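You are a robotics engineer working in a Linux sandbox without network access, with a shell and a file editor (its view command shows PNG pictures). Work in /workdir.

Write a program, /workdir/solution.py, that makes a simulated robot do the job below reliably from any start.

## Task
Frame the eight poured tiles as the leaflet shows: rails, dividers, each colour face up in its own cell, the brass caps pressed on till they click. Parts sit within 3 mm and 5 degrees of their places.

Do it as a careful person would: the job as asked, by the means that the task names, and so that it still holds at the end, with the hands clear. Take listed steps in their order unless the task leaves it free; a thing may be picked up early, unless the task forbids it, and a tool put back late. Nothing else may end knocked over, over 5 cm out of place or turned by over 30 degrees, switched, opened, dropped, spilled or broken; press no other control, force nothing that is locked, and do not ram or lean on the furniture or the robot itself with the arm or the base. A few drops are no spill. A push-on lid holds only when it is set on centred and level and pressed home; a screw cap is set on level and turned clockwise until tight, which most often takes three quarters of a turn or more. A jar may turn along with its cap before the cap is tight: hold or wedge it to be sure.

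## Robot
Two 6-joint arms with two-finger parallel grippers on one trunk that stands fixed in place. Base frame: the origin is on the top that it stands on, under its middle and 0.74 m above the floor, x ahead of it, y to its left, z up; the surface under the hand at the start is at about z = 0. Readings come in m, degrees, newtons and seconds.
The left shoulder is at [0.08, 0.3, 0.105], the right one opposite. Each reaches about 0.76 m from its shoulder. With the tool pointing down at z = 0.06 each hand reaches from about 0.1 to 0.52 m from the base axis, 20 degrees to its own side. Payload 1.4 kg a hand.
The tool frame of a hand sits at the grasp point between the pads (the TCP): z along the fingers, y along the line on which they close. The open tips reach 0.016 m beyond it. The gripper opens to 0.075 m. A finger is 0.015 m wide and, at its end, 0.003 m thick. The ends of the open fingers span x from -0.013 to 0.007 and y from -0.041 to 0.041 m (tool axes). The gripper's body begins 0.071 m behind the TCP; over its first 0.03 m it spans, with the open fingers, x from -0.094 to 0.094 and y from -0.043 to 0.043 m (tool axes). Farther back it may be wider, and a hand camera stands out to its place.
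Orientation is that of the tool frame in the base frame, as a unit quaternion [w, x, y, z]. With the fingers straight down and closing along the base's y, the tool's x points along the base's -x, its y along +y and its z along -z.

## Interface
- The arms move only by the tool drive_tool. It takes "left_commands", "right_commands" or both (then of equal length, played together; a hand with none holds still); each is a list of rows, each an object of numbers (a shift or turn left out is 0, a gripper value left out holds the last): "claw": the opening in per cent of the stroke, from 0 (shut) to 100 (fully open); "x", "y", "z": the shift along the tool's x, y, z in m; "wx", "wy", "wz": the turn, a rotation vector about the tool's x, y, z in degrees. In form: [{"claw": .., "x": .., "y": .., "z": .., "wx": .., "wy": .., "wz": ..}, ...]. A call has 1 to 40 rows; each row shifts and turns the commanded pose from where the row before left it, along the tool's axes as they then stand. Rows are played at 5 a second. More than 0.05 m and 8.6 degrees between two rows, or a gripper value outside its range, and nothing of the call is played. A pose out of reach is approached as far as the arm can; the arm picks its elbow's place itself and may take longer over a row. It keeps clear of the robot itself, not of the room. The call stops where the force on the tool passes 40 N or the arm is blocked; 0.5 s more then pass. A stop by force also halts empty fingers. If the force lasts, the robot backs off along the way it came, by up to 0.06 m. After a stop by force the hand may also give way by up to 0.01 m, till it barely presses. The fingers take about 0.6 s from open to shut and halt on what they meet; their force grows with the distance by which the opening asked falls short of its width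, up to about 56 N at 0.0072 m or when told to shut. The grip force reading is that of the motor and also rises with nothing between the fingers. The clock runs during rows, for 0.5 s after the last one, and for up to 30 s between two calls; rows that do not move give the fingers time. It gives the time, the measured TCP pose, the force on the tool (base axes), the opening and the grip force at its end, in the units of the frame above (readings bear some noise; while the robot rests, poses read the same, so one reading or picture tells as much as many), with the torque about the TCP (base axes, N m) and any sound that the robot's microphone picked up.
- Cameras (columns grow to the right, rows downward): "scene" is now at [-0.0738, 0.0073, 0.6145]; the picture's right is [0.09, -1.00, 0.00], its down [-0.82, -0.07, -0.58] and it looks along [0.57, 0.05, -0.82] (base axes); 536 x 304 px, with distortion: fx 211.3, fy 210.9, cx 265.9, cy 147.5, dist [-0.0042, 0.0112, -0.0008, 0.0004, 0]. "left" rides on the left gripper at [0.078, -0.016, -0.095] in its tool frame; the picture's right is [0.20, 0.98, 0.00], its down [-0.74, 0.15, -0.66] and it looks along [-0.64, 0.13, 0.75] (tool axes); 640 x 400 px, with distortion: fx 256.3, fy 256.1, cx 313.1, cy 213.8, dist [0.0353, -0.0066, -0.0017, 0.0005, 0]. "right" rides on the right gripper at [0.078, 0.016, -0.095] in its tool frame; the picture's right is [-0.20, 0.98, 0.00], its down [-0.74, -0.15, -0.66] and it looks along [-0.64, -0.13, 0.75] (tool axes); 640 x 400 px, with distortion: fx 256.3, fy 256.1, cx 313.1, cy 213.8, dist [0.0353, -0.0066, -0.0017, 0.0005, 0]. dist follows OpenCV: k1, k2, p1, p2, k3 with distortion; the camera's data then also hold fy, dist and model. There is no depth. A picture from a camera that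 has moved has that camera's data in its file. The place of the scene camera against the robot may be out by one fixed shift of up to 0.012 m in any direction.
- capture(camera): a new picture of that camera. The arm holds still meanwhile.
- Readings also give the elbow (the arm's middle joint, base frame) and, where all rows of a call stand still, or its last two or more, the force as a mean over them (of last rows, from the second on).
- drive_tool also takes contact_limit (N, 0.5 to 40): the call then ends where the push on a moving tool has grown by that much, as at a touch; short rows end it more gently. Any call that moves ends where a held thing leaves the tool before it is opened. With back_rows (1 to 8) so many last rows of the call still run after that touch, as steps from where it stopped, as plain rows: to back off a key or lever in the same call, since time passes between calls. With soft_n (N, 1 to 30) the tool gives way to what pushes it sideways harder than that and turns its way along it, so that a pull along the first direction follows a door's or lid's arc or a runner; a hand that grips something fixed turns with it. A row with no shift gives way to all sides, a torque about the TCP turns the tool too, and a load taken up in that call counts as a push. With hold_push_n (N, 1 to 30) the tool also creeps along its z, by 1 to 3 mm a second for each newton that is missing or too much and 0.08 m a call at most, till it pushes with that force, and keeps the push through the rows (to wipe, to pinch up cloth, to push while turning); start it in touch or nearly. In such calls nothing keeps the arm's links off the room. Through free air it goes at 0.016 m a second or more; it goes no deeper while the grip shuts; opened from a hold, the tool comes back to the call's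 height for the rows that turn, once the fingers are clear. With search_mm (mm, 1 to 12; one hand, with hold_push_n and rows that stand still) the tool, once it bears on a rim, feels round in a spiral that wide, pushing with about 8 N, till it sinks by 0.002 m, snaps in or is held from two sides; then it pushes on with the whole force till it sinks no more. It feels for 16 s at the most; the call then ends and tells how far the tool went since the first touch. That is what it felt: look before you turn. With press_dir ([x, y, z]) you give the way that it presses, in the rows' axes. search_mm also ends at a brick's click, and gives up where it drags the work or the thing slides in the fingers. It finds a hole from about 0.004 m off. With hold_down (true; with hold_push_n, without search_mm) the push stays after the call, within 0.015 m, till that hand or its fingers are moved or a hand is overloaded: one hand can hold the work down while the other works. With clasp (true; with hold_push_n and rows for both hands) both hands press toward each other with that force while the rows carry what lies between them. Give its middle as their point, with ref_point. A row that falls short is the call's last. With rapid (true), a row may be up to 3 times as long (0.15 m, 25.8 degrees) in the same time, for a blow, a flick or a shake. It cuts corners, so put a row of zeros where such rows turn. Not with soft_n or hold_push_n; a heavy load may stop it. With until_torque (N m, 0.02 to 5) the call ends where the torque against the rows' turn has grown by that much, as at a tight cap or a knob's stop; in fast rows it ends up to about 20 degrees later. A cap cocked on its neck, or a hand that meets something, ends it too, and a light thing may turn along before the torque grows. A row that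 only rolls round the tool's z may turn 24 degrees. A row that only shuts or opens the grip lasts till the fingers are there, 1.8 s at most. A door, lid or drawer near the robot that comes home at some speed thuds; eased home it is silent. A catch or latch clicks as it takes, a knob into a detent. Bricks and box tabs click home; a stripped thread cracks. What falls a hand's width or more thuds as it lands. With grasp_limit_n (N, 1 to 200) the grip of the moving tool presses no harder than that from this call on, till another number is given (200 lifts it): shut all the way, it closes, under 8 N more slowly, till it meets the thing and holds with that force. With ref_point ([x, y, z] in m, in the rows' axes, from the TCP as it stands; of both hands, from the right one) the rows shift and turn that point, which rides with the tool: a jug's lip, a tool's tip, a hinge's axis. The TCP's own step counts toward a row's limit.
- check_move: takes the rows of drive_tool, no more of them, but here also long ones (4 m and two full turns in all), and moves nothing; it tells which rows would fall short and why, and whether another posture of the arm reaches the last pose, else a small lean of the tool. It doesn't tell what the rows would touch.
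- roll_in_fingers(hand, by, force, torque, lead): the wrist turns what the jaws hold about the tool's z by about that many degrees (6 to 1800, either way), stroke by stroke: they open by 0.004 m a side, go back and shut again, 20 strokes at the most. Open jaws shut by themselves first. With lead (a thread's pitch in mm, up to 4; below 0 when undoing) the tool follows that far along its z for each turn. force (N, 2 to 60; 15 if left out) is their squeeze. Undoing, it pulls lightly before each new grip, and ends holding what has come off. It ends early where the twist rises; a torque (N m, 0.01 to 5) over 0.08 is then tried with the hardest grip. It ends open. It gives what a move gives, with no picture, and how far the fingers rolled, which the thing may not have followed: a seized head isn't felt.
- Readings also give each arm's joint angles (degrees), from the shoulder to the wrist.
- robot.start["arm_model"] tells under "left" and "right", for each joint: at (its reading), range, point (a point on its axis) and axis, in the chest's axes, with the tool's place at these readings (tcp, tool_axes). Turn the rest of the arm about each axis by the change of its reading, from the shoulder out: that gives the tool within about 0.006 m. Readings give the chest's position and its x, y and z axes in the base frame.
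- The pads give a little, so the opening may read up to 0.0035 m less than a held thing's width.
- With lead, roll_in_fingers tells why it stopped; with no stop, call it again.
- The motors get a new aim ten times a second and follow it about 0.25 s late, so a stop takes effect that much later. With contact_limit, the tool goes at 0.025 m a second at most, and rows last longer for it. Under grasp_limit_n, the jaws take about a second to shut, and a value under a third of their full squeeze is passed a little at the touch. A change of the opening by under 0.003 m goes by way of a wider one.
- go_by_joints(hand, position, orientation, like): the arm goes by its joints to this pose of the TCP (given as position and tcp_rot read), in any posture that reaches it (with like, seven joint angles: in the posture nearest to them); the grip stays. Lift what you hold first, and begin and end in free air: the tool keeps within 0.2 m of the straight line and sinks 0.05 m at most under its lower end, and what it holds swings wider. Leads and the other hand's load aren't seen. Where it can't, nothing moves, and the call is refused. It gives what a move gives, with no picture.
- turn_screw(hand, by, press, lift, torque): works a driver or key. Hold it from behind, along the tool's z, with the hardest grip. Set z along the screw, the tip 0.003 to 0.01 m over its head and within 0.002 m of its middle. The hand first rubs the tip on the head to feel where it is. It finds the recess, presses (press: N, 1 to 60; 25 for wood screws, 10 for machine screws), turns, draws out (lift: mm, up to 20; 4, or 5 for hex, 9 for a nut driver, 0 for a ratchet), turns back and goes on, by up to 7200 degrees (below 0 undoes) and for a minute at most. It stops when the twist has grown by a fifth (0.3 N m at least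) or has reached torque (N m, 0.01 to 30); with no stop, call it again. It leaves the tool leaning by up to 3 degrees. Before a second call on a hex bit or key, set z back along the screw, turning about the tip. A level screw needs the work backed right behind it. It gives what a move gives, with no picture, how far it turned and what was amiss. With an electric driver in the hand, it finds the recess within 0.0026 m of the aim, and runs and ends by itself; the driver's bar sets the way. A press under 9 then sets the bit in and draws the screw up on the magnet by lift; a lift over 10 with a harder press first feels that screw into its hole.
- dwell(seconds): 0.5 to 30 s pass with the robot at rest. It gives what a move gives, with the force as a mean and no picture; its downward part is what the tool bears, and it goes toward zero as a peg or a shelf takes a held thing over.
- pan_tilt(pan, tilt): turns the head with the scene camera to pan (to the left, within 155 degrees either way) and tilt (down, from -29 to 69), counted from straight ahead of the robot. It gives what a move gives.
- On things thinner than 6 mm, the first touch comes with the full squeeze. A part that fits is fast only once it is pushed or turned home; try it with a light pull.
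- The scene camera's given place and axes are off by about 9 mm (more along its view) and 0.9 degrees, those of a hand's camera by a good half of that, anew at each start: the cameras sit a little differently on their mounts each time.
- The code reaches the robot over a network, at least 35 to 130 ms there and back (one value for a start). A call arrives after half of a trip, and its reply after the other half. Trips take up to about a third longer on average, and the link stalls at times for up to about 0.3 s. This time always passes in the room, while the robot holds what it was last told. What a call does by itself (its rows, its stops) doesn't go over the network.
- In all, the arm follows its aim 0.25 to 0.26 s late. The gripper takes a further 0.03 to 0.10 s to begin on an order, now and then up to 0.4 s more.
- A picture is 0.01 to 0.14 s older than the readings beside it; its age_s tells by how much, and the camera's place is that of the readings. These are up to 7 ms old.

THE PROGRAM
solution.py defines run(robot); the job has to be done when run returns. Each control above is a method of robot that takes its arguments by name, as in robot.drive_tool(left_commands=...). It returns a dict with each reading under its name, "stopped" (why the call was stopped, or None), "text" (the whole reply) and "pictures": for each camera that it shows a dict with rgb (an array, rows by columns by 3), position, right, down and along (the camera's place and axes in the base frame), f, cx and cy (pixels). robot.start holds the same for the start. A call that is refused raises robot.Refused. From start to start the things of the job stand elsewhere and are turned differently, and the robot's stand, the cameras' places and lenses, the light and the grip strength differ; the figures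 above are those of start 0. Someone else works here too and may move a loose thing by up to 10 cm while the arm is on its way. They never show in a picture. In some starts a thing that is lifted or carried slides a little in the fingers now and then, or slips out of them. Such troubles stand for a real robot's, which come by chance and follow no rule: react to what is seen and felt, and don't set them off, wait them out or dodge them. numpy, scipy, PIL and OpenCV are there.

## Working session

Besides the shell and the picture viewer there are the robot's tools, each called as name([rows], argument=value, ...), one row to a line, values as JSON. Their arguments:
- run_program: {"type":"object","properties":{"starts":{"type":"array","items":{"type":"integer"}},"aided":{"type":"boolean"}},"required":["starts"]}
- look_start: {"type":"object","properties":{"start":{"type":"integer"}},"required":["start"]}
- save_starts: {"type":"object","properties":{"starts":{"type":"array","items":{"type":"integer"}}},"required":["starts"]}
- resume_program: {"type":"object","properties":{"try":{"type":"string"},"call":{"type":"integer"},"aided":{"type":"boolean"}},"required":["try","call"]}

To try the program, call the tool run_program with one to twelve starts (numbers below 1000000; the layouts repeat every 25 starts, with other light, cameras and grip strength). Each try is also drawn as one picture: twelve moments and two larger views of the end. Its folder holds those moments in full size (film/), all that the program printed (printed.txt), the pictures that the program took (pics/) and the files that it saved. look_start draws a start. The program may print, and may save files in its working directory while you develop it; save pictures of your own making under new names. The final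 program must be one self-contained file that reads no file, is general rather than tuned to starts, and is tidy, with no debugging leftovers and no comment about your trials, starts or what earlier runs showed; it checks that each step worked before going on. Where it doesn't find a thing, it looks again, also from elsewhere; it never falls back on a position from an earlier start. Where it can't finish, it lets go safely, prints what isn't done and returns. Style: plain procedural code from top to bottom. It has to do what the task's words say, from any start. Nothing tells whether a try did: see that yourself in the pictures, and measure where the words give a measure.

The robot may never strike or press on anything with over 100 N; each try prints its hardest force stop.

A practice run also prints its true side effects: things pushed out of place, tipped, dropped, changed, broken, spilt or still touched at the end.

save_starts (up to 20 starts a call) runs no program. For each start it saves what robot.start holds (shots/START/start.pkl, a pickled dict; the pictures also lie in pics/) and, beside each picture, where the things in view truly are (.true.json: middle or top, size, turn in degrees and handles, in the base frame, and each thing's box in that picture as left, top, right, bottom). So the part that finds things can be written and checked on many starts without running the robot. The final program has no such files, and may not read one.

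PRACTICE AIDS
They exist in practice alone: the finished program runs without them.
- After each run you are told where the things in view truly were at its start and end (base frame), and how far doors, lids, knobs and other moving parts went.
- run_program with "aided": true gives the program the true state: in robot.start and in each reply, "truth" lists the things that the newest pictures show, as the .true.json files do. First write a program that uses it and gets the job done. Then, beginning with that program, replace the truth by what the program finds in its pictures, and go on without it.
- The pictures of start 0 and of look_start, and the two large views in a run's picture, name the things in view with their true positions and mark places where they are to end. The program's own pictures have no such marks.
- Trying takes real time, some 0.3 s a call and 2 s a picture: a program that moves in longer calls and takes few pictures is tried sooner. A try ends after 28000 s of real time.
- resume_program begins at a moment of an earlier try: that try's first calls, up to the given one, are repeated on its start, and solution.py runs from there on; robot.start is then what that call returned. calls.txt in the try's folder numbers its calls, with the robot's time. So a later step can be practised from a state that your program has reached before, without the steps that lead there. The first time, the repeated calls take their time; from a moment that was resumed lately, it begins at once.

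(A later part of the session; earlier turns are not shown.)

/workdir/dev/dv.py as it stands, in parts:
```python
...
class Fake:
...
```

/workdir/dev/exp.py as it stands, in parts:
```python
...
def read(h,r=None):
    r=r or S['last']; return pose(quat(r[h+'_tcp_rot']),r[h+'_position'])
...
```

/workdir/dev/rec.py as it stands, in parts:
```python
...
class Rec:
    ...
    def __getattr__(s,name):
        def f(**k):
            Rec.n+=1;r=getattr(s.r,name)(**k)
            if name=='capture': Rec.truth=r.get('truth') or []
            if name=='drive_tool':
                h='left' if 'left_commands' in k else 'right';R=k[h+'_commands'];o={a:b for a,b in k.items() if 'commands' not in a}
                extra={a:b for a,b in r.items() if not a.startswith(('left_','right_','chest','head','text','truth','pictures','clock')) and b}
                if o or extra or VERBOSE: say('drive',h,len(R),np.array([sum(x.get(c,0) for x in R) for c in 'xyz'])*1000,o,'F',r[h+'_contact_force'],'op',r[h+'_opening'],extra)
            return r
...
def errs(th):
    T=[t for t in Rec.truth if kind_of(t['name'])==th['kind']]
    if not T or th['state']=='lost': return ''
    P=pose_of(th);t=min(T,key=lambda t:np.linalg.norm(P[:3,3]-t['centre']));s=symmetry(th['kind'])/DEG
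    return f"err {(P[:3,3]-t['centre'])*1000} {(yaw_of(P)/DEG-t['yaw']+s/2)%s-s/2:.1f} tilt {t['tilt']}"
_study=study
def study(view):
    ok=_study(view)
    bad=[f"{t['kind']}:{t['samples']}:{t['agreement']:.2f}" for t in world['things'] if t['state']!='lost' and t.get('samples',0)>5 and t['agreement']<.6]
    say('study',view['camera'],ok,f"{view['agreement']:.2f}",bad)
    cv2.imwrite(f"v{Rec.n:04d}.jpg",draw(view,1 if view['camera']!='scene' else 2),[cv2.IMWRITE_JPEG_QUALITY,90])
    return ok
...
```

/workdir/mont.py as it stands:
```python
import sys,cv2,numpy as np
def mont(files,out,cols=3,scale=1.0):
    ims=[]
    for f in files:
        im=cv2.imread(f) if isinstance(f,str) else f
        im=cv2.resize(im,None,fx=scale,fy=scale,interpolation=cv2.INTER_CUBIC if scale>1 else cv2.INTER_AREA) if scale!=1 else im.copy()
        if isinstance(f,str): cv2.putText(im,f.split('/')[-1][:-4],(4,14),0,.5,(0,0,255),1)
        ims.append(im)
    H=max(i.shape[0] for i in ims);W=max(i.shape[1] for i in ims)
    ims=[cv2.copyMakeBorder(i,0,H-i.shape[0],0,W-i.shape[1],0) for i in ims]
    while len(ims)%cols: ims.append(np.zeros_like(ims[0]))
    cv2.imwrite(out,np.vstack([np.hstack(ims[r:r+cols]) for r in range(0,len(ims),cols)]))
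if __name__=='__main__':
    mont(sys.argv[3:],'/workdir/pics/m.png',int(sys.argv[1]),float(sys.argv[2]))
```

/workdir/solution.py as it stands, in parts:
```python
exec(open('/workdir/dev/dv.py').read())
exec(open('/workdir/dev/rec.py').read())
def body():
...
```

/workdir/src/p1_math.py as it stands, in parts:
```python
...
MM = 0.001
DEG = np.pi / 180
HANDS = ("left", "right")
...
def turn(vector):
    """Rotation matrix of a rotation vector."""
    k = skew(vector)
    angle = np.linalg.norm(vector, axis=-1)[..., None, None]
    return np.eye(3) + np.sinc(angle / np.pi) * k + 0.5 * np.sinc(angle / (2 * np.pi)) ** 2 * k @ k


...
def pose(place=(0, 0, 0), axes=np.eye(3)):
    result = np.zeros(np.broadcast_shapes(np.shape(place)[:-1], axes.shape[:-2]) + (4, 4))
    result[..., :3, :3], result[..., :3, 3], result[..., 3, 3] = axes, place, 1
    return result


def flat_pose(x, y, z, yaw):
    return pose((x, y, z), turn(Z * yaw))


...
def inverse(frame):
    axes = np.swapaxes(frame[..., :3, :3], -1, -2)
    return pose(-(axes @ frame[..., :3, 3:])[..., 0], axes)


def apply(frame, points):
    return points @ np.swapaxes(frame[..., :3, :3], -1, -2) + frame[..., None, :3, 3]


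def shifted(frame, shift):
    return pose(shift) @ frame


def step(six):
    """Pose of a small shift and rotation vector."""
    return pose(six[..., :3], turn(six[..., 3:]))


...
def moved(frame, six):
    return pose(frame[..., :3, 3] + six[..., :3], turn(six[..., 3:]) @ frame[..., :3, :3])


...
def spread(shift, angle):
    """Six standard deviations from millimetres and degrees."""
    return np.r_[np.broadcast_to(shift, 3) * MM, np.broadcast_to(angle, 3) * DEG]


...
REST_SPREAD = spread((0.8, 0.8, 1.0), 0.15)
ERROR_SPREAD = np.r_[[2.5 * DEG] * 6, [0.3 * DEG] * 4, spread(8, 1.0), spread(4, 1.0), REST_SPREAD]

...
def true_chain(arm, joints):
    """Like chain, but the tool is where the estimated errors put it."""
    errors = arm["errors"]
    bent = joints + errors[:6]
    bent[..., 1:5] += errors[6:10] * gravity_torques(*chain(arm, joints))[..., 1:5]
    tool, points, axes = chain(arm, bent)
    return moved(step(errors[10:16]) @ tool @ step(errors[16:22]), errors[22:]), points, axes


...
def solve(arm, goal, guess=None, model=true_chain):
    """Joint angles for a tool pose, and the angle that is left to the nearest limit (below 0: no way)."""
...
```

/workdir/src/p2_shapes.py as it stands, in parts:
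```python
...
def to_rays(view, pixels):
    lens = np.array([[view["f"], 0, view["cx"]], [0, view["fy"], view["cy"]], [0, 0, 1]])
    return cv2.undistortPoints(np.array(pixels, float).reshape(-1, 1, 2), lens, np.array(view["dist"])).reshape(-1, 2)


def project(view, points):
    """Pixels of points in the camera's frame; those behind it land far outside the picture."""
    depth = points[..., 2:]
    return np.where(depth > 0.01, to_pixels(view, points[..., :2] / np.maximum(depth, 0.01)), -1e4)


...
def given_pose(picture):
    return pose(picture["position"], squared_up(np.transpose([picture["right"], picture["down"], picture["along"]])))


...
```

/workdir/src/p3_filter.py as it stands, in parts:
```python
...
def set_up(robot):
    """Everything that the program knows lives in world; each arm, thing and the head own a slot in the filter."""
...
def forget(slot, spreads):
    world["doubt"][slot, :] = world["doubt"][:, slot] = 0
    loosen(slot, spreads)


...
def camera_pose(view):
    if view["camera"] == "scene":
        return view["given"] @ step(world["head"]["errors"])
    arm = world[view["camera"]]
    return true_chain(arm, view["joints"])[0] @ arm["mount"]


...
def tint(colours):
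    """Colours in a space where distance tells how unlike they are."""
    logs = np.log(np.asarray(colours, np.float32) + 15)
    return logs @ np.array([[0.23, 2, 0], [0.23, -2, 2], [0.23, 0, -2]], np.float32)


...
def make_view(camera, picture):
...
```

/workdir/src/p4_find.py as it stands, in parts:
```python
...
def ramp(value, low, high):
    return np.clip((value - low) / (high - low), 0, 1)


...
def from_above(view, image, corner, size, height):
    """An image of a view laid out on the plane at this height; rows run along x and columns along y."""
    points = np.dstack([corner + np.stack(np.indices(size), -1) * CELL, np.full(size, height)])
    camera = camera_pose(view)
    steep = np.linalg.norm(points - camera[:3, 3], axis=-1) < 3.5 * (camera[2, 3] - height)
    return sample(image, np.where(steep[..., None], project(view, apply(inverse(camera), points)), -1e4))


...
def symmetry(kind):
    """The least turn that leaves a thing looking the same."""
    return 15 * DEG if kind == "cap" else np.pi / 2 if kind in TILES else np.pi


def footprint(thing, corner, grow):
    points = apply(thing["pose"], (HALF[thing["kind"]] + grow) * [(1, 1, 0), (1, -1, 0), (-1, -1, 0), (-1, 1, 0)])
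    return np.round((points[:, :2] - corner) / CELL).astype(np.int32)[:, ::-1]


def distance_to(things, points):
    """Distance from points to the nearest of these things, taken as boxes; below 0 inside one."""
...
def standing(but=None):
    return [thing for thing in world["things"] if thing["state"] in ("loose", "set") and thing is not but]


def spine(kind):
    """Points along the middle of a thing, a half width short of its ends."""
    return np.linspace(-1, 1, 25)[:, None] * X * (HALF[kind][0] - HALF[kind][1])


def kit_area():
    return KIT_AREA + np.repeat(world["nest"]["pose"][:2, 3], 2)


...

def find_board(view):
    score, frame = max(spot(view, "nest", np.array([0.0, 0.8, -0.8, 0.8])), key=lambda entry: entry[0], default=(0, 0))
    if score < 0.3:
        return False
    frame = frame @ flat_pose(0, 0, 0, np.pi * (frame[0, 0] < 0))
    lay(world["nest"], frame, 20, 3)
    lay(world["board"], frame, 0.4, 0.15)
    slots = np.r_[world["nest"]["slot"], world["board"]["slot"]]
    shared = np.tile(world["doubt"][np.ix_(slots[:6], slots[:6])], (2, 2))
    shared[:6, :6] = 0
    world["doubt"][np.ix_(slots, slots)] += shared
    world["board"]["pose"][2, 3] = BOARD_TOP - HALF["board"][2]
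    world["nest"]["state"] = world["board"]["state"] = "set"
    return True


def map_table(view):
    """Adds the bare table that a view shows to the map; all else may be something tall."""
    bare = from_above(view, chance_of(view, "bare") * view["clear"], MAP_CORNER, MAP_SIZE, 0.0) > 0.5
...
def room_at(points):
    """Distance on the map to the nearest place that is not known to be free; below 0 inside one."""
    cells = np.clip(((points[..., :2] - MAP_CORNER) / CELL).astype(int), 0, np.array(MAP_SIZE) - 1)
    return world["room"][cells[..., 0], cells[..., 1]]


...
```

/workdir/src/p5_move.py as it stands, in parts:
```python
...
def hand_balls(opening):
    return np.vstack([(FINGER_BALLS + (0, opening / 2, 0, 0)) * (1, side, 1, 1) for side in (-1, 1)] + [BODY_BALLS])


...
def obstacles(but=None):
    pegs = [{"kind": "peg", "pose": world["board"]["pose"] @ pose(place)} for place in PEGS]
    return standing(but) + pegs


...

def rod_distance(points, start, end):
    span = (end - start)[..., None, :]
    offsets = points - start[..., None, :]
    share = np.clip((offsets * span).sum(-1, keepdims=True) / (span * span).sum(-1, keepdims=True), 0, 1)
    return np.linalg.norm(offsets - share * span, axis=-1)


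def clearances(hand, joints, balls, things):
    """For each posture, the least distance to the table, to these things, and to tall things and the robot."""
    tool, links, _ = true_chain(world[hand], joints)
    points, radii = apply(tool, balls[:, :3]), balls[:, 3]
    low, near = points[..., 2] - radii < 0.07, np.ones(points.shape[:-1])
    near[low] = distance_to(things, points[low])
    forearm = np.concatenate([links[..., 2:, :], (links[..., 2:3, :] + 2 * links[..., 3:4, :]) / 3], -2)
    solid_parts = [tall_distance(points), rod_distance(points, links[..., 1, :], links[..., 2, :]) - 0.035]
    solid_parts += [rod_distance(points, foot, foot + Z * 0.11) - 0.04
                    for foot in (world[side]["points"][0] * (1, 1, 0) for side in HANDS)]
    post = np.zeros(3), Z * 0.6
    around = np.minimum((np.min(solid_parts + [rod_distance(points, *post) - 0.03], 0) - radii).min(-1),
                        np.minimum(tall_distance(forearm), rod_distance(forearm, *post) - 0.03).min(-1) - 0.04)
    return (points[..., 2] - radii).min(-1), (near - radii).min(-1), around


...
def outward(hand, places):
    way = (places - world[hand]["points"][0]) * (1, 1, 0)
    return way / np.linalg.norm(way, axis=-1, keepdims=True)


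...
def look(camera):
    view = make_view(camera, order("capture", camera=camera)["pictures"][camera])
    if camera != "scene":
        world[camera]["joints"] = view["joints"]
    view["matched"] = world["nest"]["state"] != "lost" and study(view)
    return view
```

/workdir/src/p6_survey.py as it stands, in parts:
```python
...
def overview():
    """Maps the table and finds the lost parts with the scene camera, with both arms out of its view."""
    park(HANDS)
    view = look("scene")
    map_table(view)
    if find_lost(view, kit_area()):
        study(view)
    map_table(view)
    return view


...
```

View /workdir/pics/m.png

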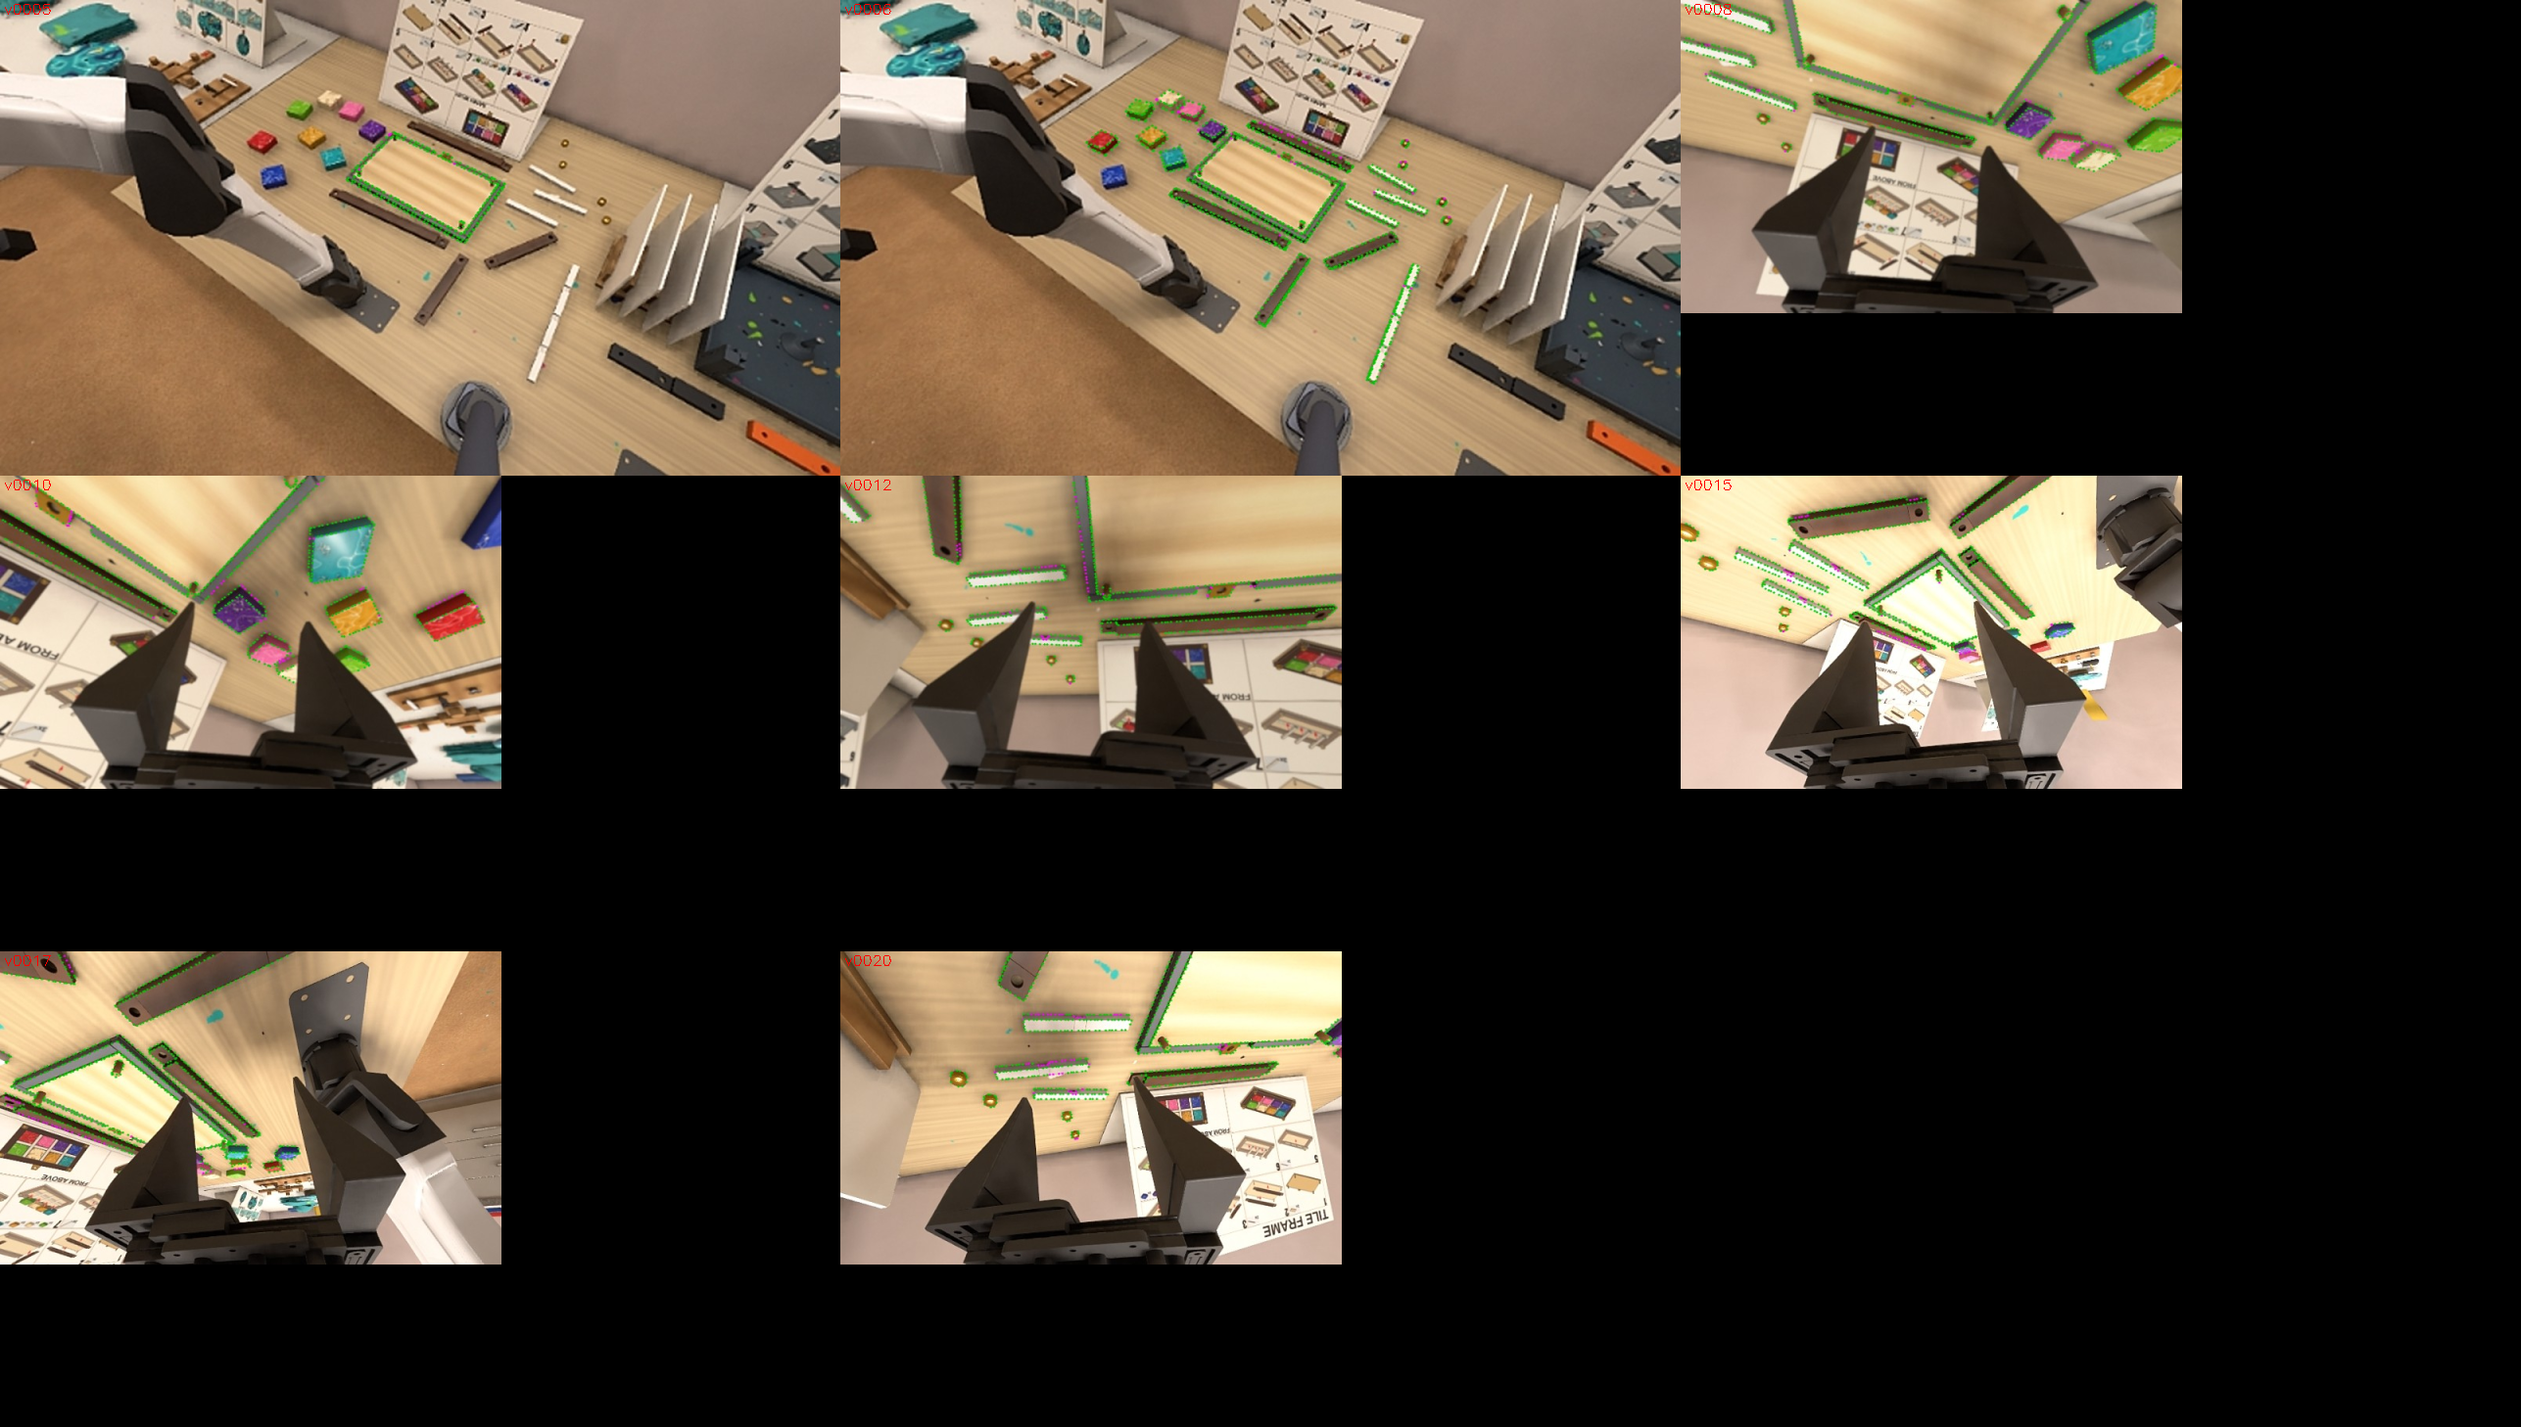

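```bash
cd /workdir; python3 - <<'E'
s=open('src/p1_math.py').read()
s=s.replace('''    return moved(step(errors[10:16]) @ tool @ step(errors[16:22]), errors[22:]), points, axes''','''    base = step(errors[10:16])
    return moved(base @ tool @ step(errors[16:22]), errors[22:]), apply(base, points), axes @ base[:3, :3].T''')
s=s.replace("spread(8, 1.0), spread(4, 1.0)","spread((12, 12, 8), 1.0), spread(4, 1.0)")
open('src/p1_math.py','w').write(s)
s=open('src/p4_find.py').read()
s=s.replace('''    world["nest"]["state"] = world["board"]["state"] = "set"
    return True
''','''    world["nest"]["state"] = world["board"]["state"] = "set"
    if not study(view):
        return False
    forget(slots, np.r_[spread(0.02, 0.01), spread((0.4, 0.4, 0.05), (0.02, 0.02, 0.15))])
    return True
''')
s=s.replace('''def find_board(view):
''','''def find_board(view):
    """Finds the nest with the board in it. From then on the nest is the fixed point of the filter."""
''')
open('src/p4_find.py','w').write(s)
s=open('src/p6_survey.py').read()
s=s.replace('''        view = look("scene")
        if find_board(view) and study(view):''','''        if find_board(look("scene")):''')
open('src/p6_survey.py','w').write(s)
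s=open('src/p5_move.py').read()
s=s.replace('''    solid_parts += [rod_distance(points, foot, foot + Z * 0.11) - 0.04
                    for foot in (world[side]["points"][0] * (1, 1, 0) for side in HANDS)]''','''    solid_parts += [rod_distance(points, foot_of(side), foot_of(side) + Z * 0.11) - 0.04 for side in HANDS]''')
s=s.replace('''def rod_distance(''','''def foot_of(hand):
    return apply(step(world[hand]["errors"][10:16]), world[hand]["points"][:1])[0] * (1, 1, 0)


def rod_distance(''')
s=s.replace('''    post = np.zeros(3), Z * 0.6
''','''    middle = (foot_of("left") + foot_of("right")) / 2 - X * 0.06
    post = middle, middle + Z * 0.6
''')
s=s.replace('''(places - world[hand]["points"][0]) * (1, 1, 0)''','''(places - foot_of(hand)) * (1, 1, 0)''')
open('src/p5_move.py','w').write(s)
s=open('dev/rec.py').read()
s=s.replace("'pictures','clock')) and b}","'pictures','clock')) and b and 'allow' not in a}")
s=s.replace('''return f"err {(P[:3,3]-t['centre'])*1000}''','''return f"err {(P[:3,3]-t['centre'])*1000}''')
open('dev/rec.py','w').write(s)
E
cat > src/p7_plan.py <<'E'


# ---------------------------------------------------------------- planning grasps

def seat(x, y, z, yaw):
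    return flat_pose(x * MM, y * MM, z * MM + HALF["board"][2], yaw * DEG)


# The leaflet's steps. A place is a kind of part and its pose on the board; x is away from the robot, y to its left.
CELLS = [(x, y) for x in (32, -32) for y in (96, 32, -32, -96)]
STEPS = [[("long rail", seat(x, 0, 6, 90)) for x in (69, -69)],
         [("short rail", seat(0, y, 6, 0)) for y in (133, -133)],
         [("cap", seat(x, y, 18.5, 0)) for x in (69, -69) for y in (133, -133)],
         [("long divider", seat(0, 0, 5, 90))],
         [("short divider", seat(0, y, 5, 0)) for y in (64, 0, -64)],
         [(colour, seat(x, y, 10, 0)) for colour, (x, y) in zip(TILES[:4], CELLS[:4])],
         [(colour, seat(x, y, 10, 0)) for colour, (x, y) in zip(TILES[4:], CELLS[4:])]]
# How far over its seat a part is free of the others.
ENTRY = {"long rail": 20, "short rail": 14, "cap": 8} | dict.fromkeys(("long divider", "short divider") + TILES, 12)
# Where the fingers take a part: from its middle toward the hand's camera, the best first, and over its bottom.
HOLDS = {"long rail": (70, 55, 88, 35, 105), "short rail": (15, 28, 0, 40), "long divider": (45, 32, 92, 70, 15),
         "short divider": (30, 22, 38)} | dict.fromkeys(("cap",) + TILES, (0,))
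TIP_HEIGHT = dict.fromkeys(HOLDS, 2.5) | dict.fromkeys(TILES, 13)
FINGER_GAP = 2.5 * MM


def twins(kind):
    """The turns that leave a thing looking the same."""
    return pose(axes=turn(Z * np.arange(0, 2 * np.pi - 0.01, symmetry(kind))[:, None]))


def grasps(kind, rough):
    """Poses of the tool in a thing's frame, and what each costs. A rough grasp may also lean sideways."""
    holds = HOLDS[kind] + ((0, -30, HALF[kind][0] / MM - 14) if rough and len(HOLDS[kind]) > 1 else ())
    rolls = (0, -10, 10, -18, 18, -25, 25) if rough and len(holds) > 1 else (0,)
    rank, pitch, roll = (grid.ravel() for grid in np.meshgrid(range(len(holds)), np.arange(-15, 41, 5), rolls))
    axes = turn(X * roll[:, None] * DEG) @ turn(Y * pitch[:, None] * DEG) @ np.diag([1.0, -1, -1])
    side = HALF[kind][1] + FINGER_GAP + 1.8 * MM
    tips = apply(pose(axes=axes), np.array([(x * MM, y, 16 * MM) for x in (7, -5) for y in (side, -side)]))
    height = np.where(rough, 1.5, TIP_HEIGHT[kind] - (kind not in TILES) * (roll != 0)) if rough else TIP_HEIGHT[kind]
    places = np.c_[np.array(holds)[rank] * MM - tips[..., 0].mean(1), -tips[..., 1].mean(1),
                   height * MM - HALF[kind][2] - tips[..., 2].min(1)]
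    return pose(places, axes), 0.25 * rank + ((pitch - 8) / 25) ** 2 + (roll / 10) ** 2


def strain(hand, frames, kind, lift, things):
    """What it costs to have the open fingers at these poses; infinite where that can't be."""
    costs = np.full(frames.shape[:-2], np.inf)
    wrists = apply(frames, np.array([[-0.043, 0, -0.131]]))[..., 0, :] - foot_of(hand)
    facing = (frames[..., :2, 0] * wrists[..., :2]).sum(-1) < 0.55 * np.linalg.norm(wrists[..., :2], axis=-1)
    likely = facing & (np.linalg.norm(wrists, axis=-1) < 0.64)
    if likely.any():
        joints, room = solve(world[hand], np.stack([frames[likely], shifted(frames[likely], Z * lift)]))
        _, near, around = clearances(hand, joints[0], hand_balls(2 * (HALF[kind][1] + FINGER_GAP)), things)
        room = room.min(0) / DEG
        costs[likely] = np.where((room > 1.5) & (near > 0.3 * MM) & (around > 2 * MM), 1.5 * ramp(room, 8, 1.5)
                                 + 3 * ramp(near, 4 * MM, 0) ** 2 + 3 * ramp(around, 0.025, 0) ** 2, np.inf)
    return costs


def ways_to_hold(hand, kind, frames, tools, lift, things):
    """For each pose of a thing and each grasp, the least cost over the thing's twins, and which twin that is."""
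    costs = strain(hand, frames[..., None, None, :, :] @ twins(kind) @ tools[:, None], kind, lift, things)
    return costs.min(-1), costs.argmin(-1)


def free_spots(thing):
    """Poses at which a thing could be put down on the way: on the bare table, or on the empty board."""
    kind, area, random = thing["kind"], kit_area(), world["random"]
    places = np.c_[random.uniform(area[::2], area[1::2], (5000, 2)), np.full(5000, HALF[kind][2])]
    spots = pose(places, turn(Z * random.uniform(0, np.pi, (5000, 1))))
    points = apply(spots, spine(kind)[::3])
    width = HALF[kind][1] * (1.4 if kind in TILES else 1) + 0.016
    robot = np.min([np.linalg.norm(points - foot_of(hand), axis=-1) for hand in HANDS] + [
        np.linalg.norm(points, axis=-1) + 0.04], 0) - 0.12
    spots = spots[np.min([distance_to(obstacles(thing), points), room_at(points) - 0.01, robot], 0).min(-1) > width]
    boards = world["board"]["pose"] @ np.array([seat(x, y, HALF[kind][2] / MM, yaw) for x in (-25, 0, 25)
                                                for y in (-50, 0, 50) for yaw in range(0, 180, 30)])
    points = apply(boards, spine(kind))
    inside = (np.abs(apply(inverse(world["board"]["pose"]), points)[..., :2]) < (0.055, 0.135)).all((1, 2))
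    return np.concatenate([spots[:150], boards[inside & (distance_to(obstacles(thing)[2:], points).min(1) > width)]])


def make_plan(thing, place, hands=HANDS):
    """The best way to take a thing straight to its place: hand, grasp, the thing's pose on the board, and cost."""
    kind, others = thing["kind"], obstacles(thing)
    tools, costs = grasps(kind, False)
    plans = []
    for hand in hands:
        picks, first = ways_to_hold(hand, kind, thing["pose"], tools, 0.012, others)
        sets, last = ways_to_hold(hand, kind, world["board"]["pose"] @ place, tools, (ENTRY[kind] + 4) * MM, others)
        best = np.argmin(costs + picks + sets)
        plans.append({"hand": hand, "cost": (costs + picks + sets)[best], "grasp": twins(kind)[first[best]] @ tools[best],
                      "place": place @ twins(kind)[last[best]] @ inverse(twins(kind)[first[best]])})
    return min(plans, key=lambda plan: plan["cost"])


def make_relay(thing, place, hands=HANDS):
    """The best way to take a thing to a free spot from which it can go to its place."""
    kind, others, spots = thing["kind"], obstacles(thing), free_spots(thing)
    tools, costs = grasps(kind, False)
    onward, plans = np.full(len(spots), np.inf), [{"cost": np.inf}]
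    for hand in HANDS:
        sets = costs + ways_to_hold(hand, kind, world["board"]["pose"] @ place, tools, (ENTRY[kind] + 4) * MM, others)[0]
        few = np.argsort(sets)[:4]
        onward = np.minimum(onward, (sets[few] + ways_to_hold(hand, kind, spots, tools[few], 0.012, others)[0]).min(1))
    spots, onward = spots[np.argsort(onward)[:60]], np.sort(onward)[:60]
    onward = onward + 2 * np.linalg.norm(spots[:, :3, 3] - thing["pose"][:3, 3], axis=1)
    tools, costs = grasps(kind, True)
    for hand in hands if len(spots) else ():
        picks, first = ways_to_hold(hand, kind, thing["pose"], tools, 0.008, others)
        few = np.argsort(costs + picks)[:6]
        puts, last = ways_to_hold(hand, kind, spots, tools[few], 0.012, others)
        totals = (costs + picks)[few] + puts + onward[:, None]
        where, how = np.unravel_index(totals.argmin(), totals.shape)
        twin = twins(kind)[first[few[how]]]
        plans.append({"hand": hand, "cost": totals.min() + 2, "grasp": twin @ tools[few[how]],
                      "spot": spots[where] @ twins(kind)[last[where, how]] @ inverse(twin)})
    return min(plans, key=lambda plan: plan["cost"])


def choose_plan(thing, place, hands=HANDS):
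    plan = make_plan(thing, place, hands)
    if plan["cost"] > 4:
        plan = min(plan, make_relay(thing, place, hands), key=lambda plan: plan["cost"])
    return plan
E
sed -i 's/    height = np.where(rough, 1.5.*/    height = 1.5 if rough else TIP_HEIGHT[kind]/' src/p7_plan.py
cat > t2.py <<'E'
exec(open('dev/dv.py').read())
def desc(p):
    if not np.isfinite(p['cost']): return 'NONE'
    g=p['grasp'];z=g[:3,2];x=g[:3,0];y=g[:3,1]
    return f"{p['hand'][0]}{'R' if 'spot' in p else ''} c{p['cost']:.1f} p{np.degrees(np.arcsin(-x[2])):.0f}"+(f" r{np.degrees(np.arcsin(y[2])):.0f}" if abs(y[2])>.01 else '')
for f in sys.argv[1:]:
    n,w=pickle.load(open(f,'rb'));world.update(w);t0=time.time();out=[]
    for st in STEPS:
        for kind,place in st:
            T=[t for t in world['things'] if t['kind']==kind and t['state']=='loose']
            if not T: out.append(kind+' LOST');continue
            t=min(T,key=lambda t:make_plan(t,place)['cost']);p=choose_plan(t,place)
            out.append(kind[:1]+kind.split()[-1][:2]+':'+desc(p))
            t.update(state='set',pose=world['board']['pose']@place)
    print(f,f'{time.time()-t0:.0f}s',' | '.join(out))
E
export OPENBLAS_NUM_THREADS=1; python3 t2.py runs/009*/state*
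```

```text
runs/009_start119/state_0020_end.pkl 27s lra:l c0.3 p10 | lra:l c1.1 p15 | sra:l c0.3 p10 | sra:l c0.3 p10 | cca:l c0.7 p25 | cca:l c3.2 p40 | cca:l c3.3 p40 | cca:NONE | ldi:l c0.6 p20 | sdi:l c0.3 p10 | sdi:l c0.3 p10 | sdi:l c2.2 p-15 | tte:l c1.5 p10 | ggo:l c0.1 p10 | ccr:l c0.8 p30 | ggr:l c1.8 p25 | bbl:l c2.6 p5 | ppu:l c0.1 p10 | ppi:l c0.2 p15 | rre:NONE
```

```bash
cd /workdir; cat >> dev/dv.py <<'E'
def desc(p):
    if not np.isfinite(p['cost']): return 'NONE'
    g=p['grasp'];z=g[:3,2];x=g[:3,0];y=g[:3,1]
    return f"{p['hand'][0]}{'R' if 'spot' in p else ''} c{p['cost']:.1f} p{np.degrees(np.arcsin(-x[2])):.0f}"+(f" r{np.degrees(np.arcsin(y[2])):.0f}" if abs(y[2])>.01 else '')
def mapimg():
    im=np.dstack([(np.clip(world['room']*2000+128,0,255)).astype(np.uint8)]*3);im[world['room']<0,2]=200
    for a in standing(): cv2.polylines(im,[footprint(a,MAP_CORNER,0)],True,(255,0,0))
    y=int((world['nest']['pose'][1,3]+1.2)/CELL);return im[50:500,y-320:y+320][::-1,::-1].copy()
def why(t,hand,rough=False,lift=.012):
    k=t['kind'];tools,costs=grasps(k,rough);F=(t['pose']@twins(k)@tools[:,None]).reshape(-1,4,4)
    j,room=solve(world[hand],np.stack([F,shifted(F,Z*lift)]));c=clearances(hand,j[0],hand_balls(2*(HALF[k][1]+FINGER_GAP)),obstacles(t))
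    room=room.min(0)/DEG;ok=room>1.5
    print(k,hand,t['pose'][:2,3]*1000,'ik ok',ok.sum(),'best room',room.max().round(1),*([f'near {c[1][ok].max()*1000:.1f} around {c[2][ok].max()*1000:.1f}'] if ok.any() else []))
E
cat > t3.py <<'E'
exec(open('dev/dv.py').read())
n,w=pickle.load(open(sys.argv[1],'rb'));world.update(w)
for t in world['things']:
    if t['kind'] in('cap','red','blue'):
        for h in HANDS: why(t,h)
cv2.imwrite('pics/m.png',mapimg())
E
export OPENBLAS_NUM_THREADS=1; python3 t3.py runs/009*/state*
```

```text
cap left [656.96 124.92] ik ok 3 best room 32.8 near 13.9 around 8.0
cap right [656.96 124.92] ik ok 0 best room -57.3
cap left [483.56 -36.11] ik ok 33 best room 66.5 near 30.2 around -17.6
cap right [483.56 -36.11] ik ok 92 best room 72.3 near 31.9 around -32.0
cap left [527.54 -11.47] ik ok 21 best room 62.5 near 26.0 around 8.0
cap right [527.54 -11.47] ik ok 45 best room 73.6 near 29.6 around -11.2
cap left [584.44 101.76] ik ok 23 best room 62.8 near 38.5 around 40.7
cap right [584.44 101.76] ik ok 0 best room -57.3
blue left [166.3 629.4] ik ok 36 best room 53.0 near 78.5 around 10.8
blue right [166.3 629.4] ik ok 0 best room -57.3
red left [228.98 740.22] ik ok 21 best room 64.7 near 65.8 around -2.0
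red right [228.98 740.22] ik ok 0 best room -57.3
```

View /workdir/pics/m.png

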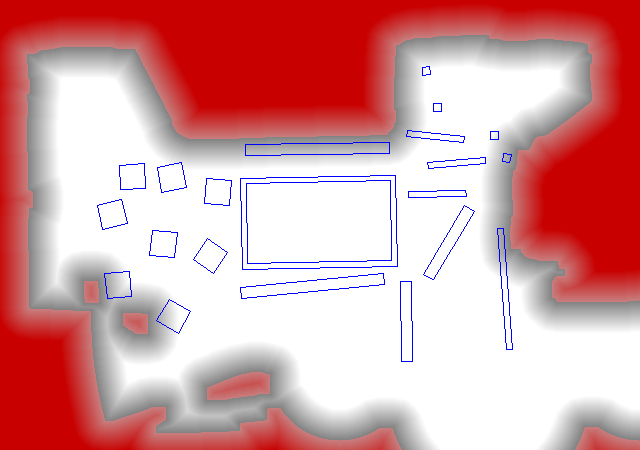

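```bash
cd /workdir; cat > t3.py <<'E'
exec(open('dev/dv.py').read())
ims=[]
for s,box in (('119',(270,90,470,260)),('118',(270,90,470,260)),('100',(370,70,536,240))):
    st,log=pickle.load(open(f'runs/007_start{s}/log.pkl','rb'));set_up(Fake(st))
    c,p,r,_=log[2 if s!='100' else 0]
    v=make_view(c,p);find_board(v)
    N=world['nest']['pose'];im=cv2.resize(p['rgb'][...,::-1],None,fx=4,fy=4,interpolation=cv2.INTER_CUBIC)
    def line(a,b,col): 
        u=(project(v,apply(inverse(camera_pose(v))@N,np.array([a,b])-(0,0,.0057)))+.5)*4;cv2.line(im,*[tuple(x.astype(int)) for x in u],col,1,cv2.LINE_AA)
    y=float(sys.argv[1]);x0,x1,z0,z1=map(float,sys.argv[2:6])
    P=[(x0,y,z0),(x1,y,z0),(x1,y,z1),(x0,y,z1)]
    for i in range(4): line(P[i],P[i-1],(0,0,255))
    line((-.1,-.41,0),(.2,-.41,0),(255,0,0))
    ims.append(im[box[1]*4:box[3]*4,box[0]*4:box[2]*4])
mont(ims,'pics/m.png',3,.7)
E
export OPENBLAS_NUM_THREADS=1; python3 t3.py -.435 -.03 .15 .01 .17
```

```text
(no output)
```

View /workdir/pics/m.png

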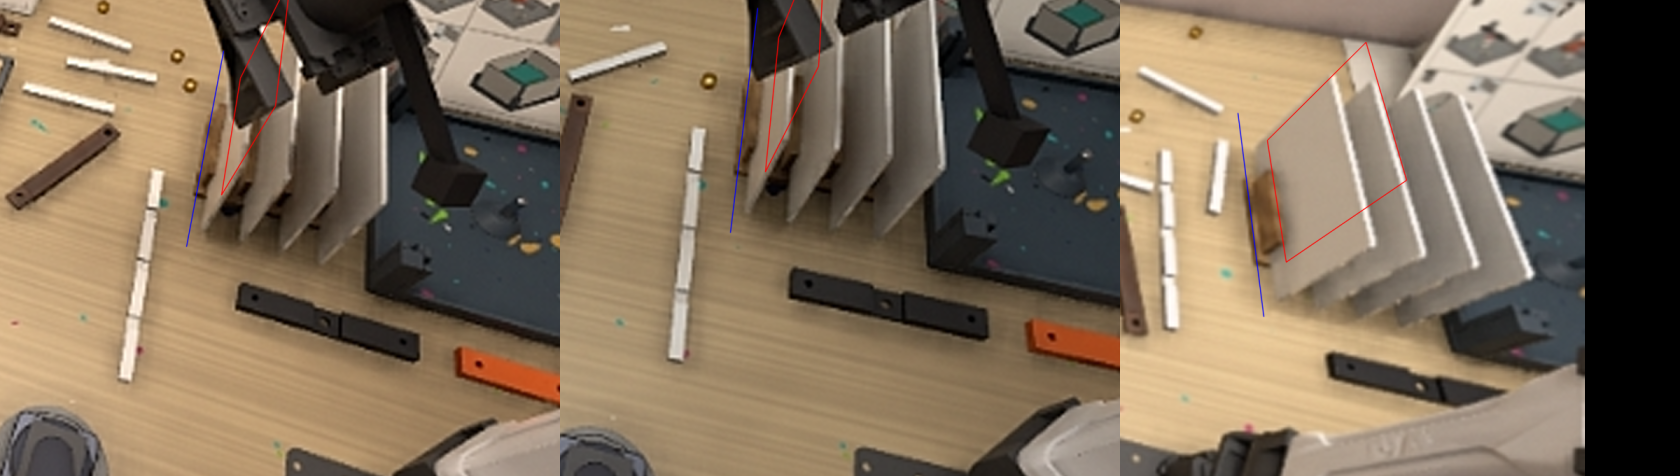

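```bash
cd /workdir; cat > t3.py <<'E'
exec(open('dev/dv.py').read())
import json
def ray(v,px):
    C=inverse(world['nest']['pose']@pose((0,0,-.0057)))@camera_pose(v);d=C[:3,:3]@np.r_[to_rays(v,[px])[0],1];return C[:3,3],d/np.linalg.norm(d)
st,log=pickle.load(open(f'runs/007_start100/log.pkl','rb'));set_up(Fake(st))
c,p,r,_=log[0];v=make_view(c,p);find_board(v)
A=[ray(v,((x-1120)/2.8+370-.5,y/2.8+70-.5)) for x,y in((1279,298),(1371,247),(1333,77),(1256,147))]
n,w=pickle.load(open('runs/009_start119/state_0020_end.pkl','rb'));world.update(w)
j=json.load(open(sorted(glob.glob('runs/009_start119/pics/*scene.json'))[-1]));j=j.get('camera',j)
v=dict(j,camera='scene',given=given_pose(j))
B=[ray(v,(x/1.6-.5,y/1.6-.5)) for x,y in((620,320),(648,262),(680,190),(648,225))]
for a,b in zip(A,B):
    M=[np.eye(3)-np.outer(d,d) for o,d in(a,b)];x=np.linalg.solve(sum(M),M[0]@a[0]+M[1]@b[0]);print(x*1000,np.linalg.norm(M[0]@(x-a[0]))*1000)
E
export OPENBLAS_NUM_THREADS=1; python3 t3.py
```

```text
[ -49.85 -454.46  -39.04] 1.7525650827079102
[ -88.8  -404.81  165.68] 15.045247882561167
[ 128.21 -421.54  139.23] 0.2067893086212847
[ 146.68 -425.57    6.55] 5.844120707116171
```

```bash
cd /workdir; cat > t3.py <<'E'
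exec(open('dev/dv.py').read())
ims=[]
for s in ('119','118','100','111','102','116'):
    st,log=pickle.load(open(f'runs/007_start{s}/log.pkl','rb'));set_up(Fake(st))
    c,p,r,_=log[0]
    for h in HANDS: world[h]['joints']=np.radians(r[h+'_joint angles'])[JOINTS]
    v=make_view(c,p);find_board(v);v=make_view(c,p)
    l,rd,ye=cv2.split(tint(cv2.GaussianBlur(v['image'],(0,0),.7))-tint(TABLE))
    cor=world['nest']['pose'][:2,3]+(-.2,-.62);f=lambda im:from_above(v,im,cor,(290,190),0)[::-1,::-1]
    col=[f(v['image']).clip(0,255)[...,::-1]]+[cv2.applyColorMap((f(x)*k+128).clip(0,255).astype(np.uint8),cv2.COLORMAP_JET) for x,k in((l,320),(ye,400))]
    ims+=[x.astype(np.uint8) for x in col]
mont(ims,'pics/m.png',9,1)
E
export OPENBLAS_NUM_THREADS=1; python3 t3.py
```

```text
(no output)
```

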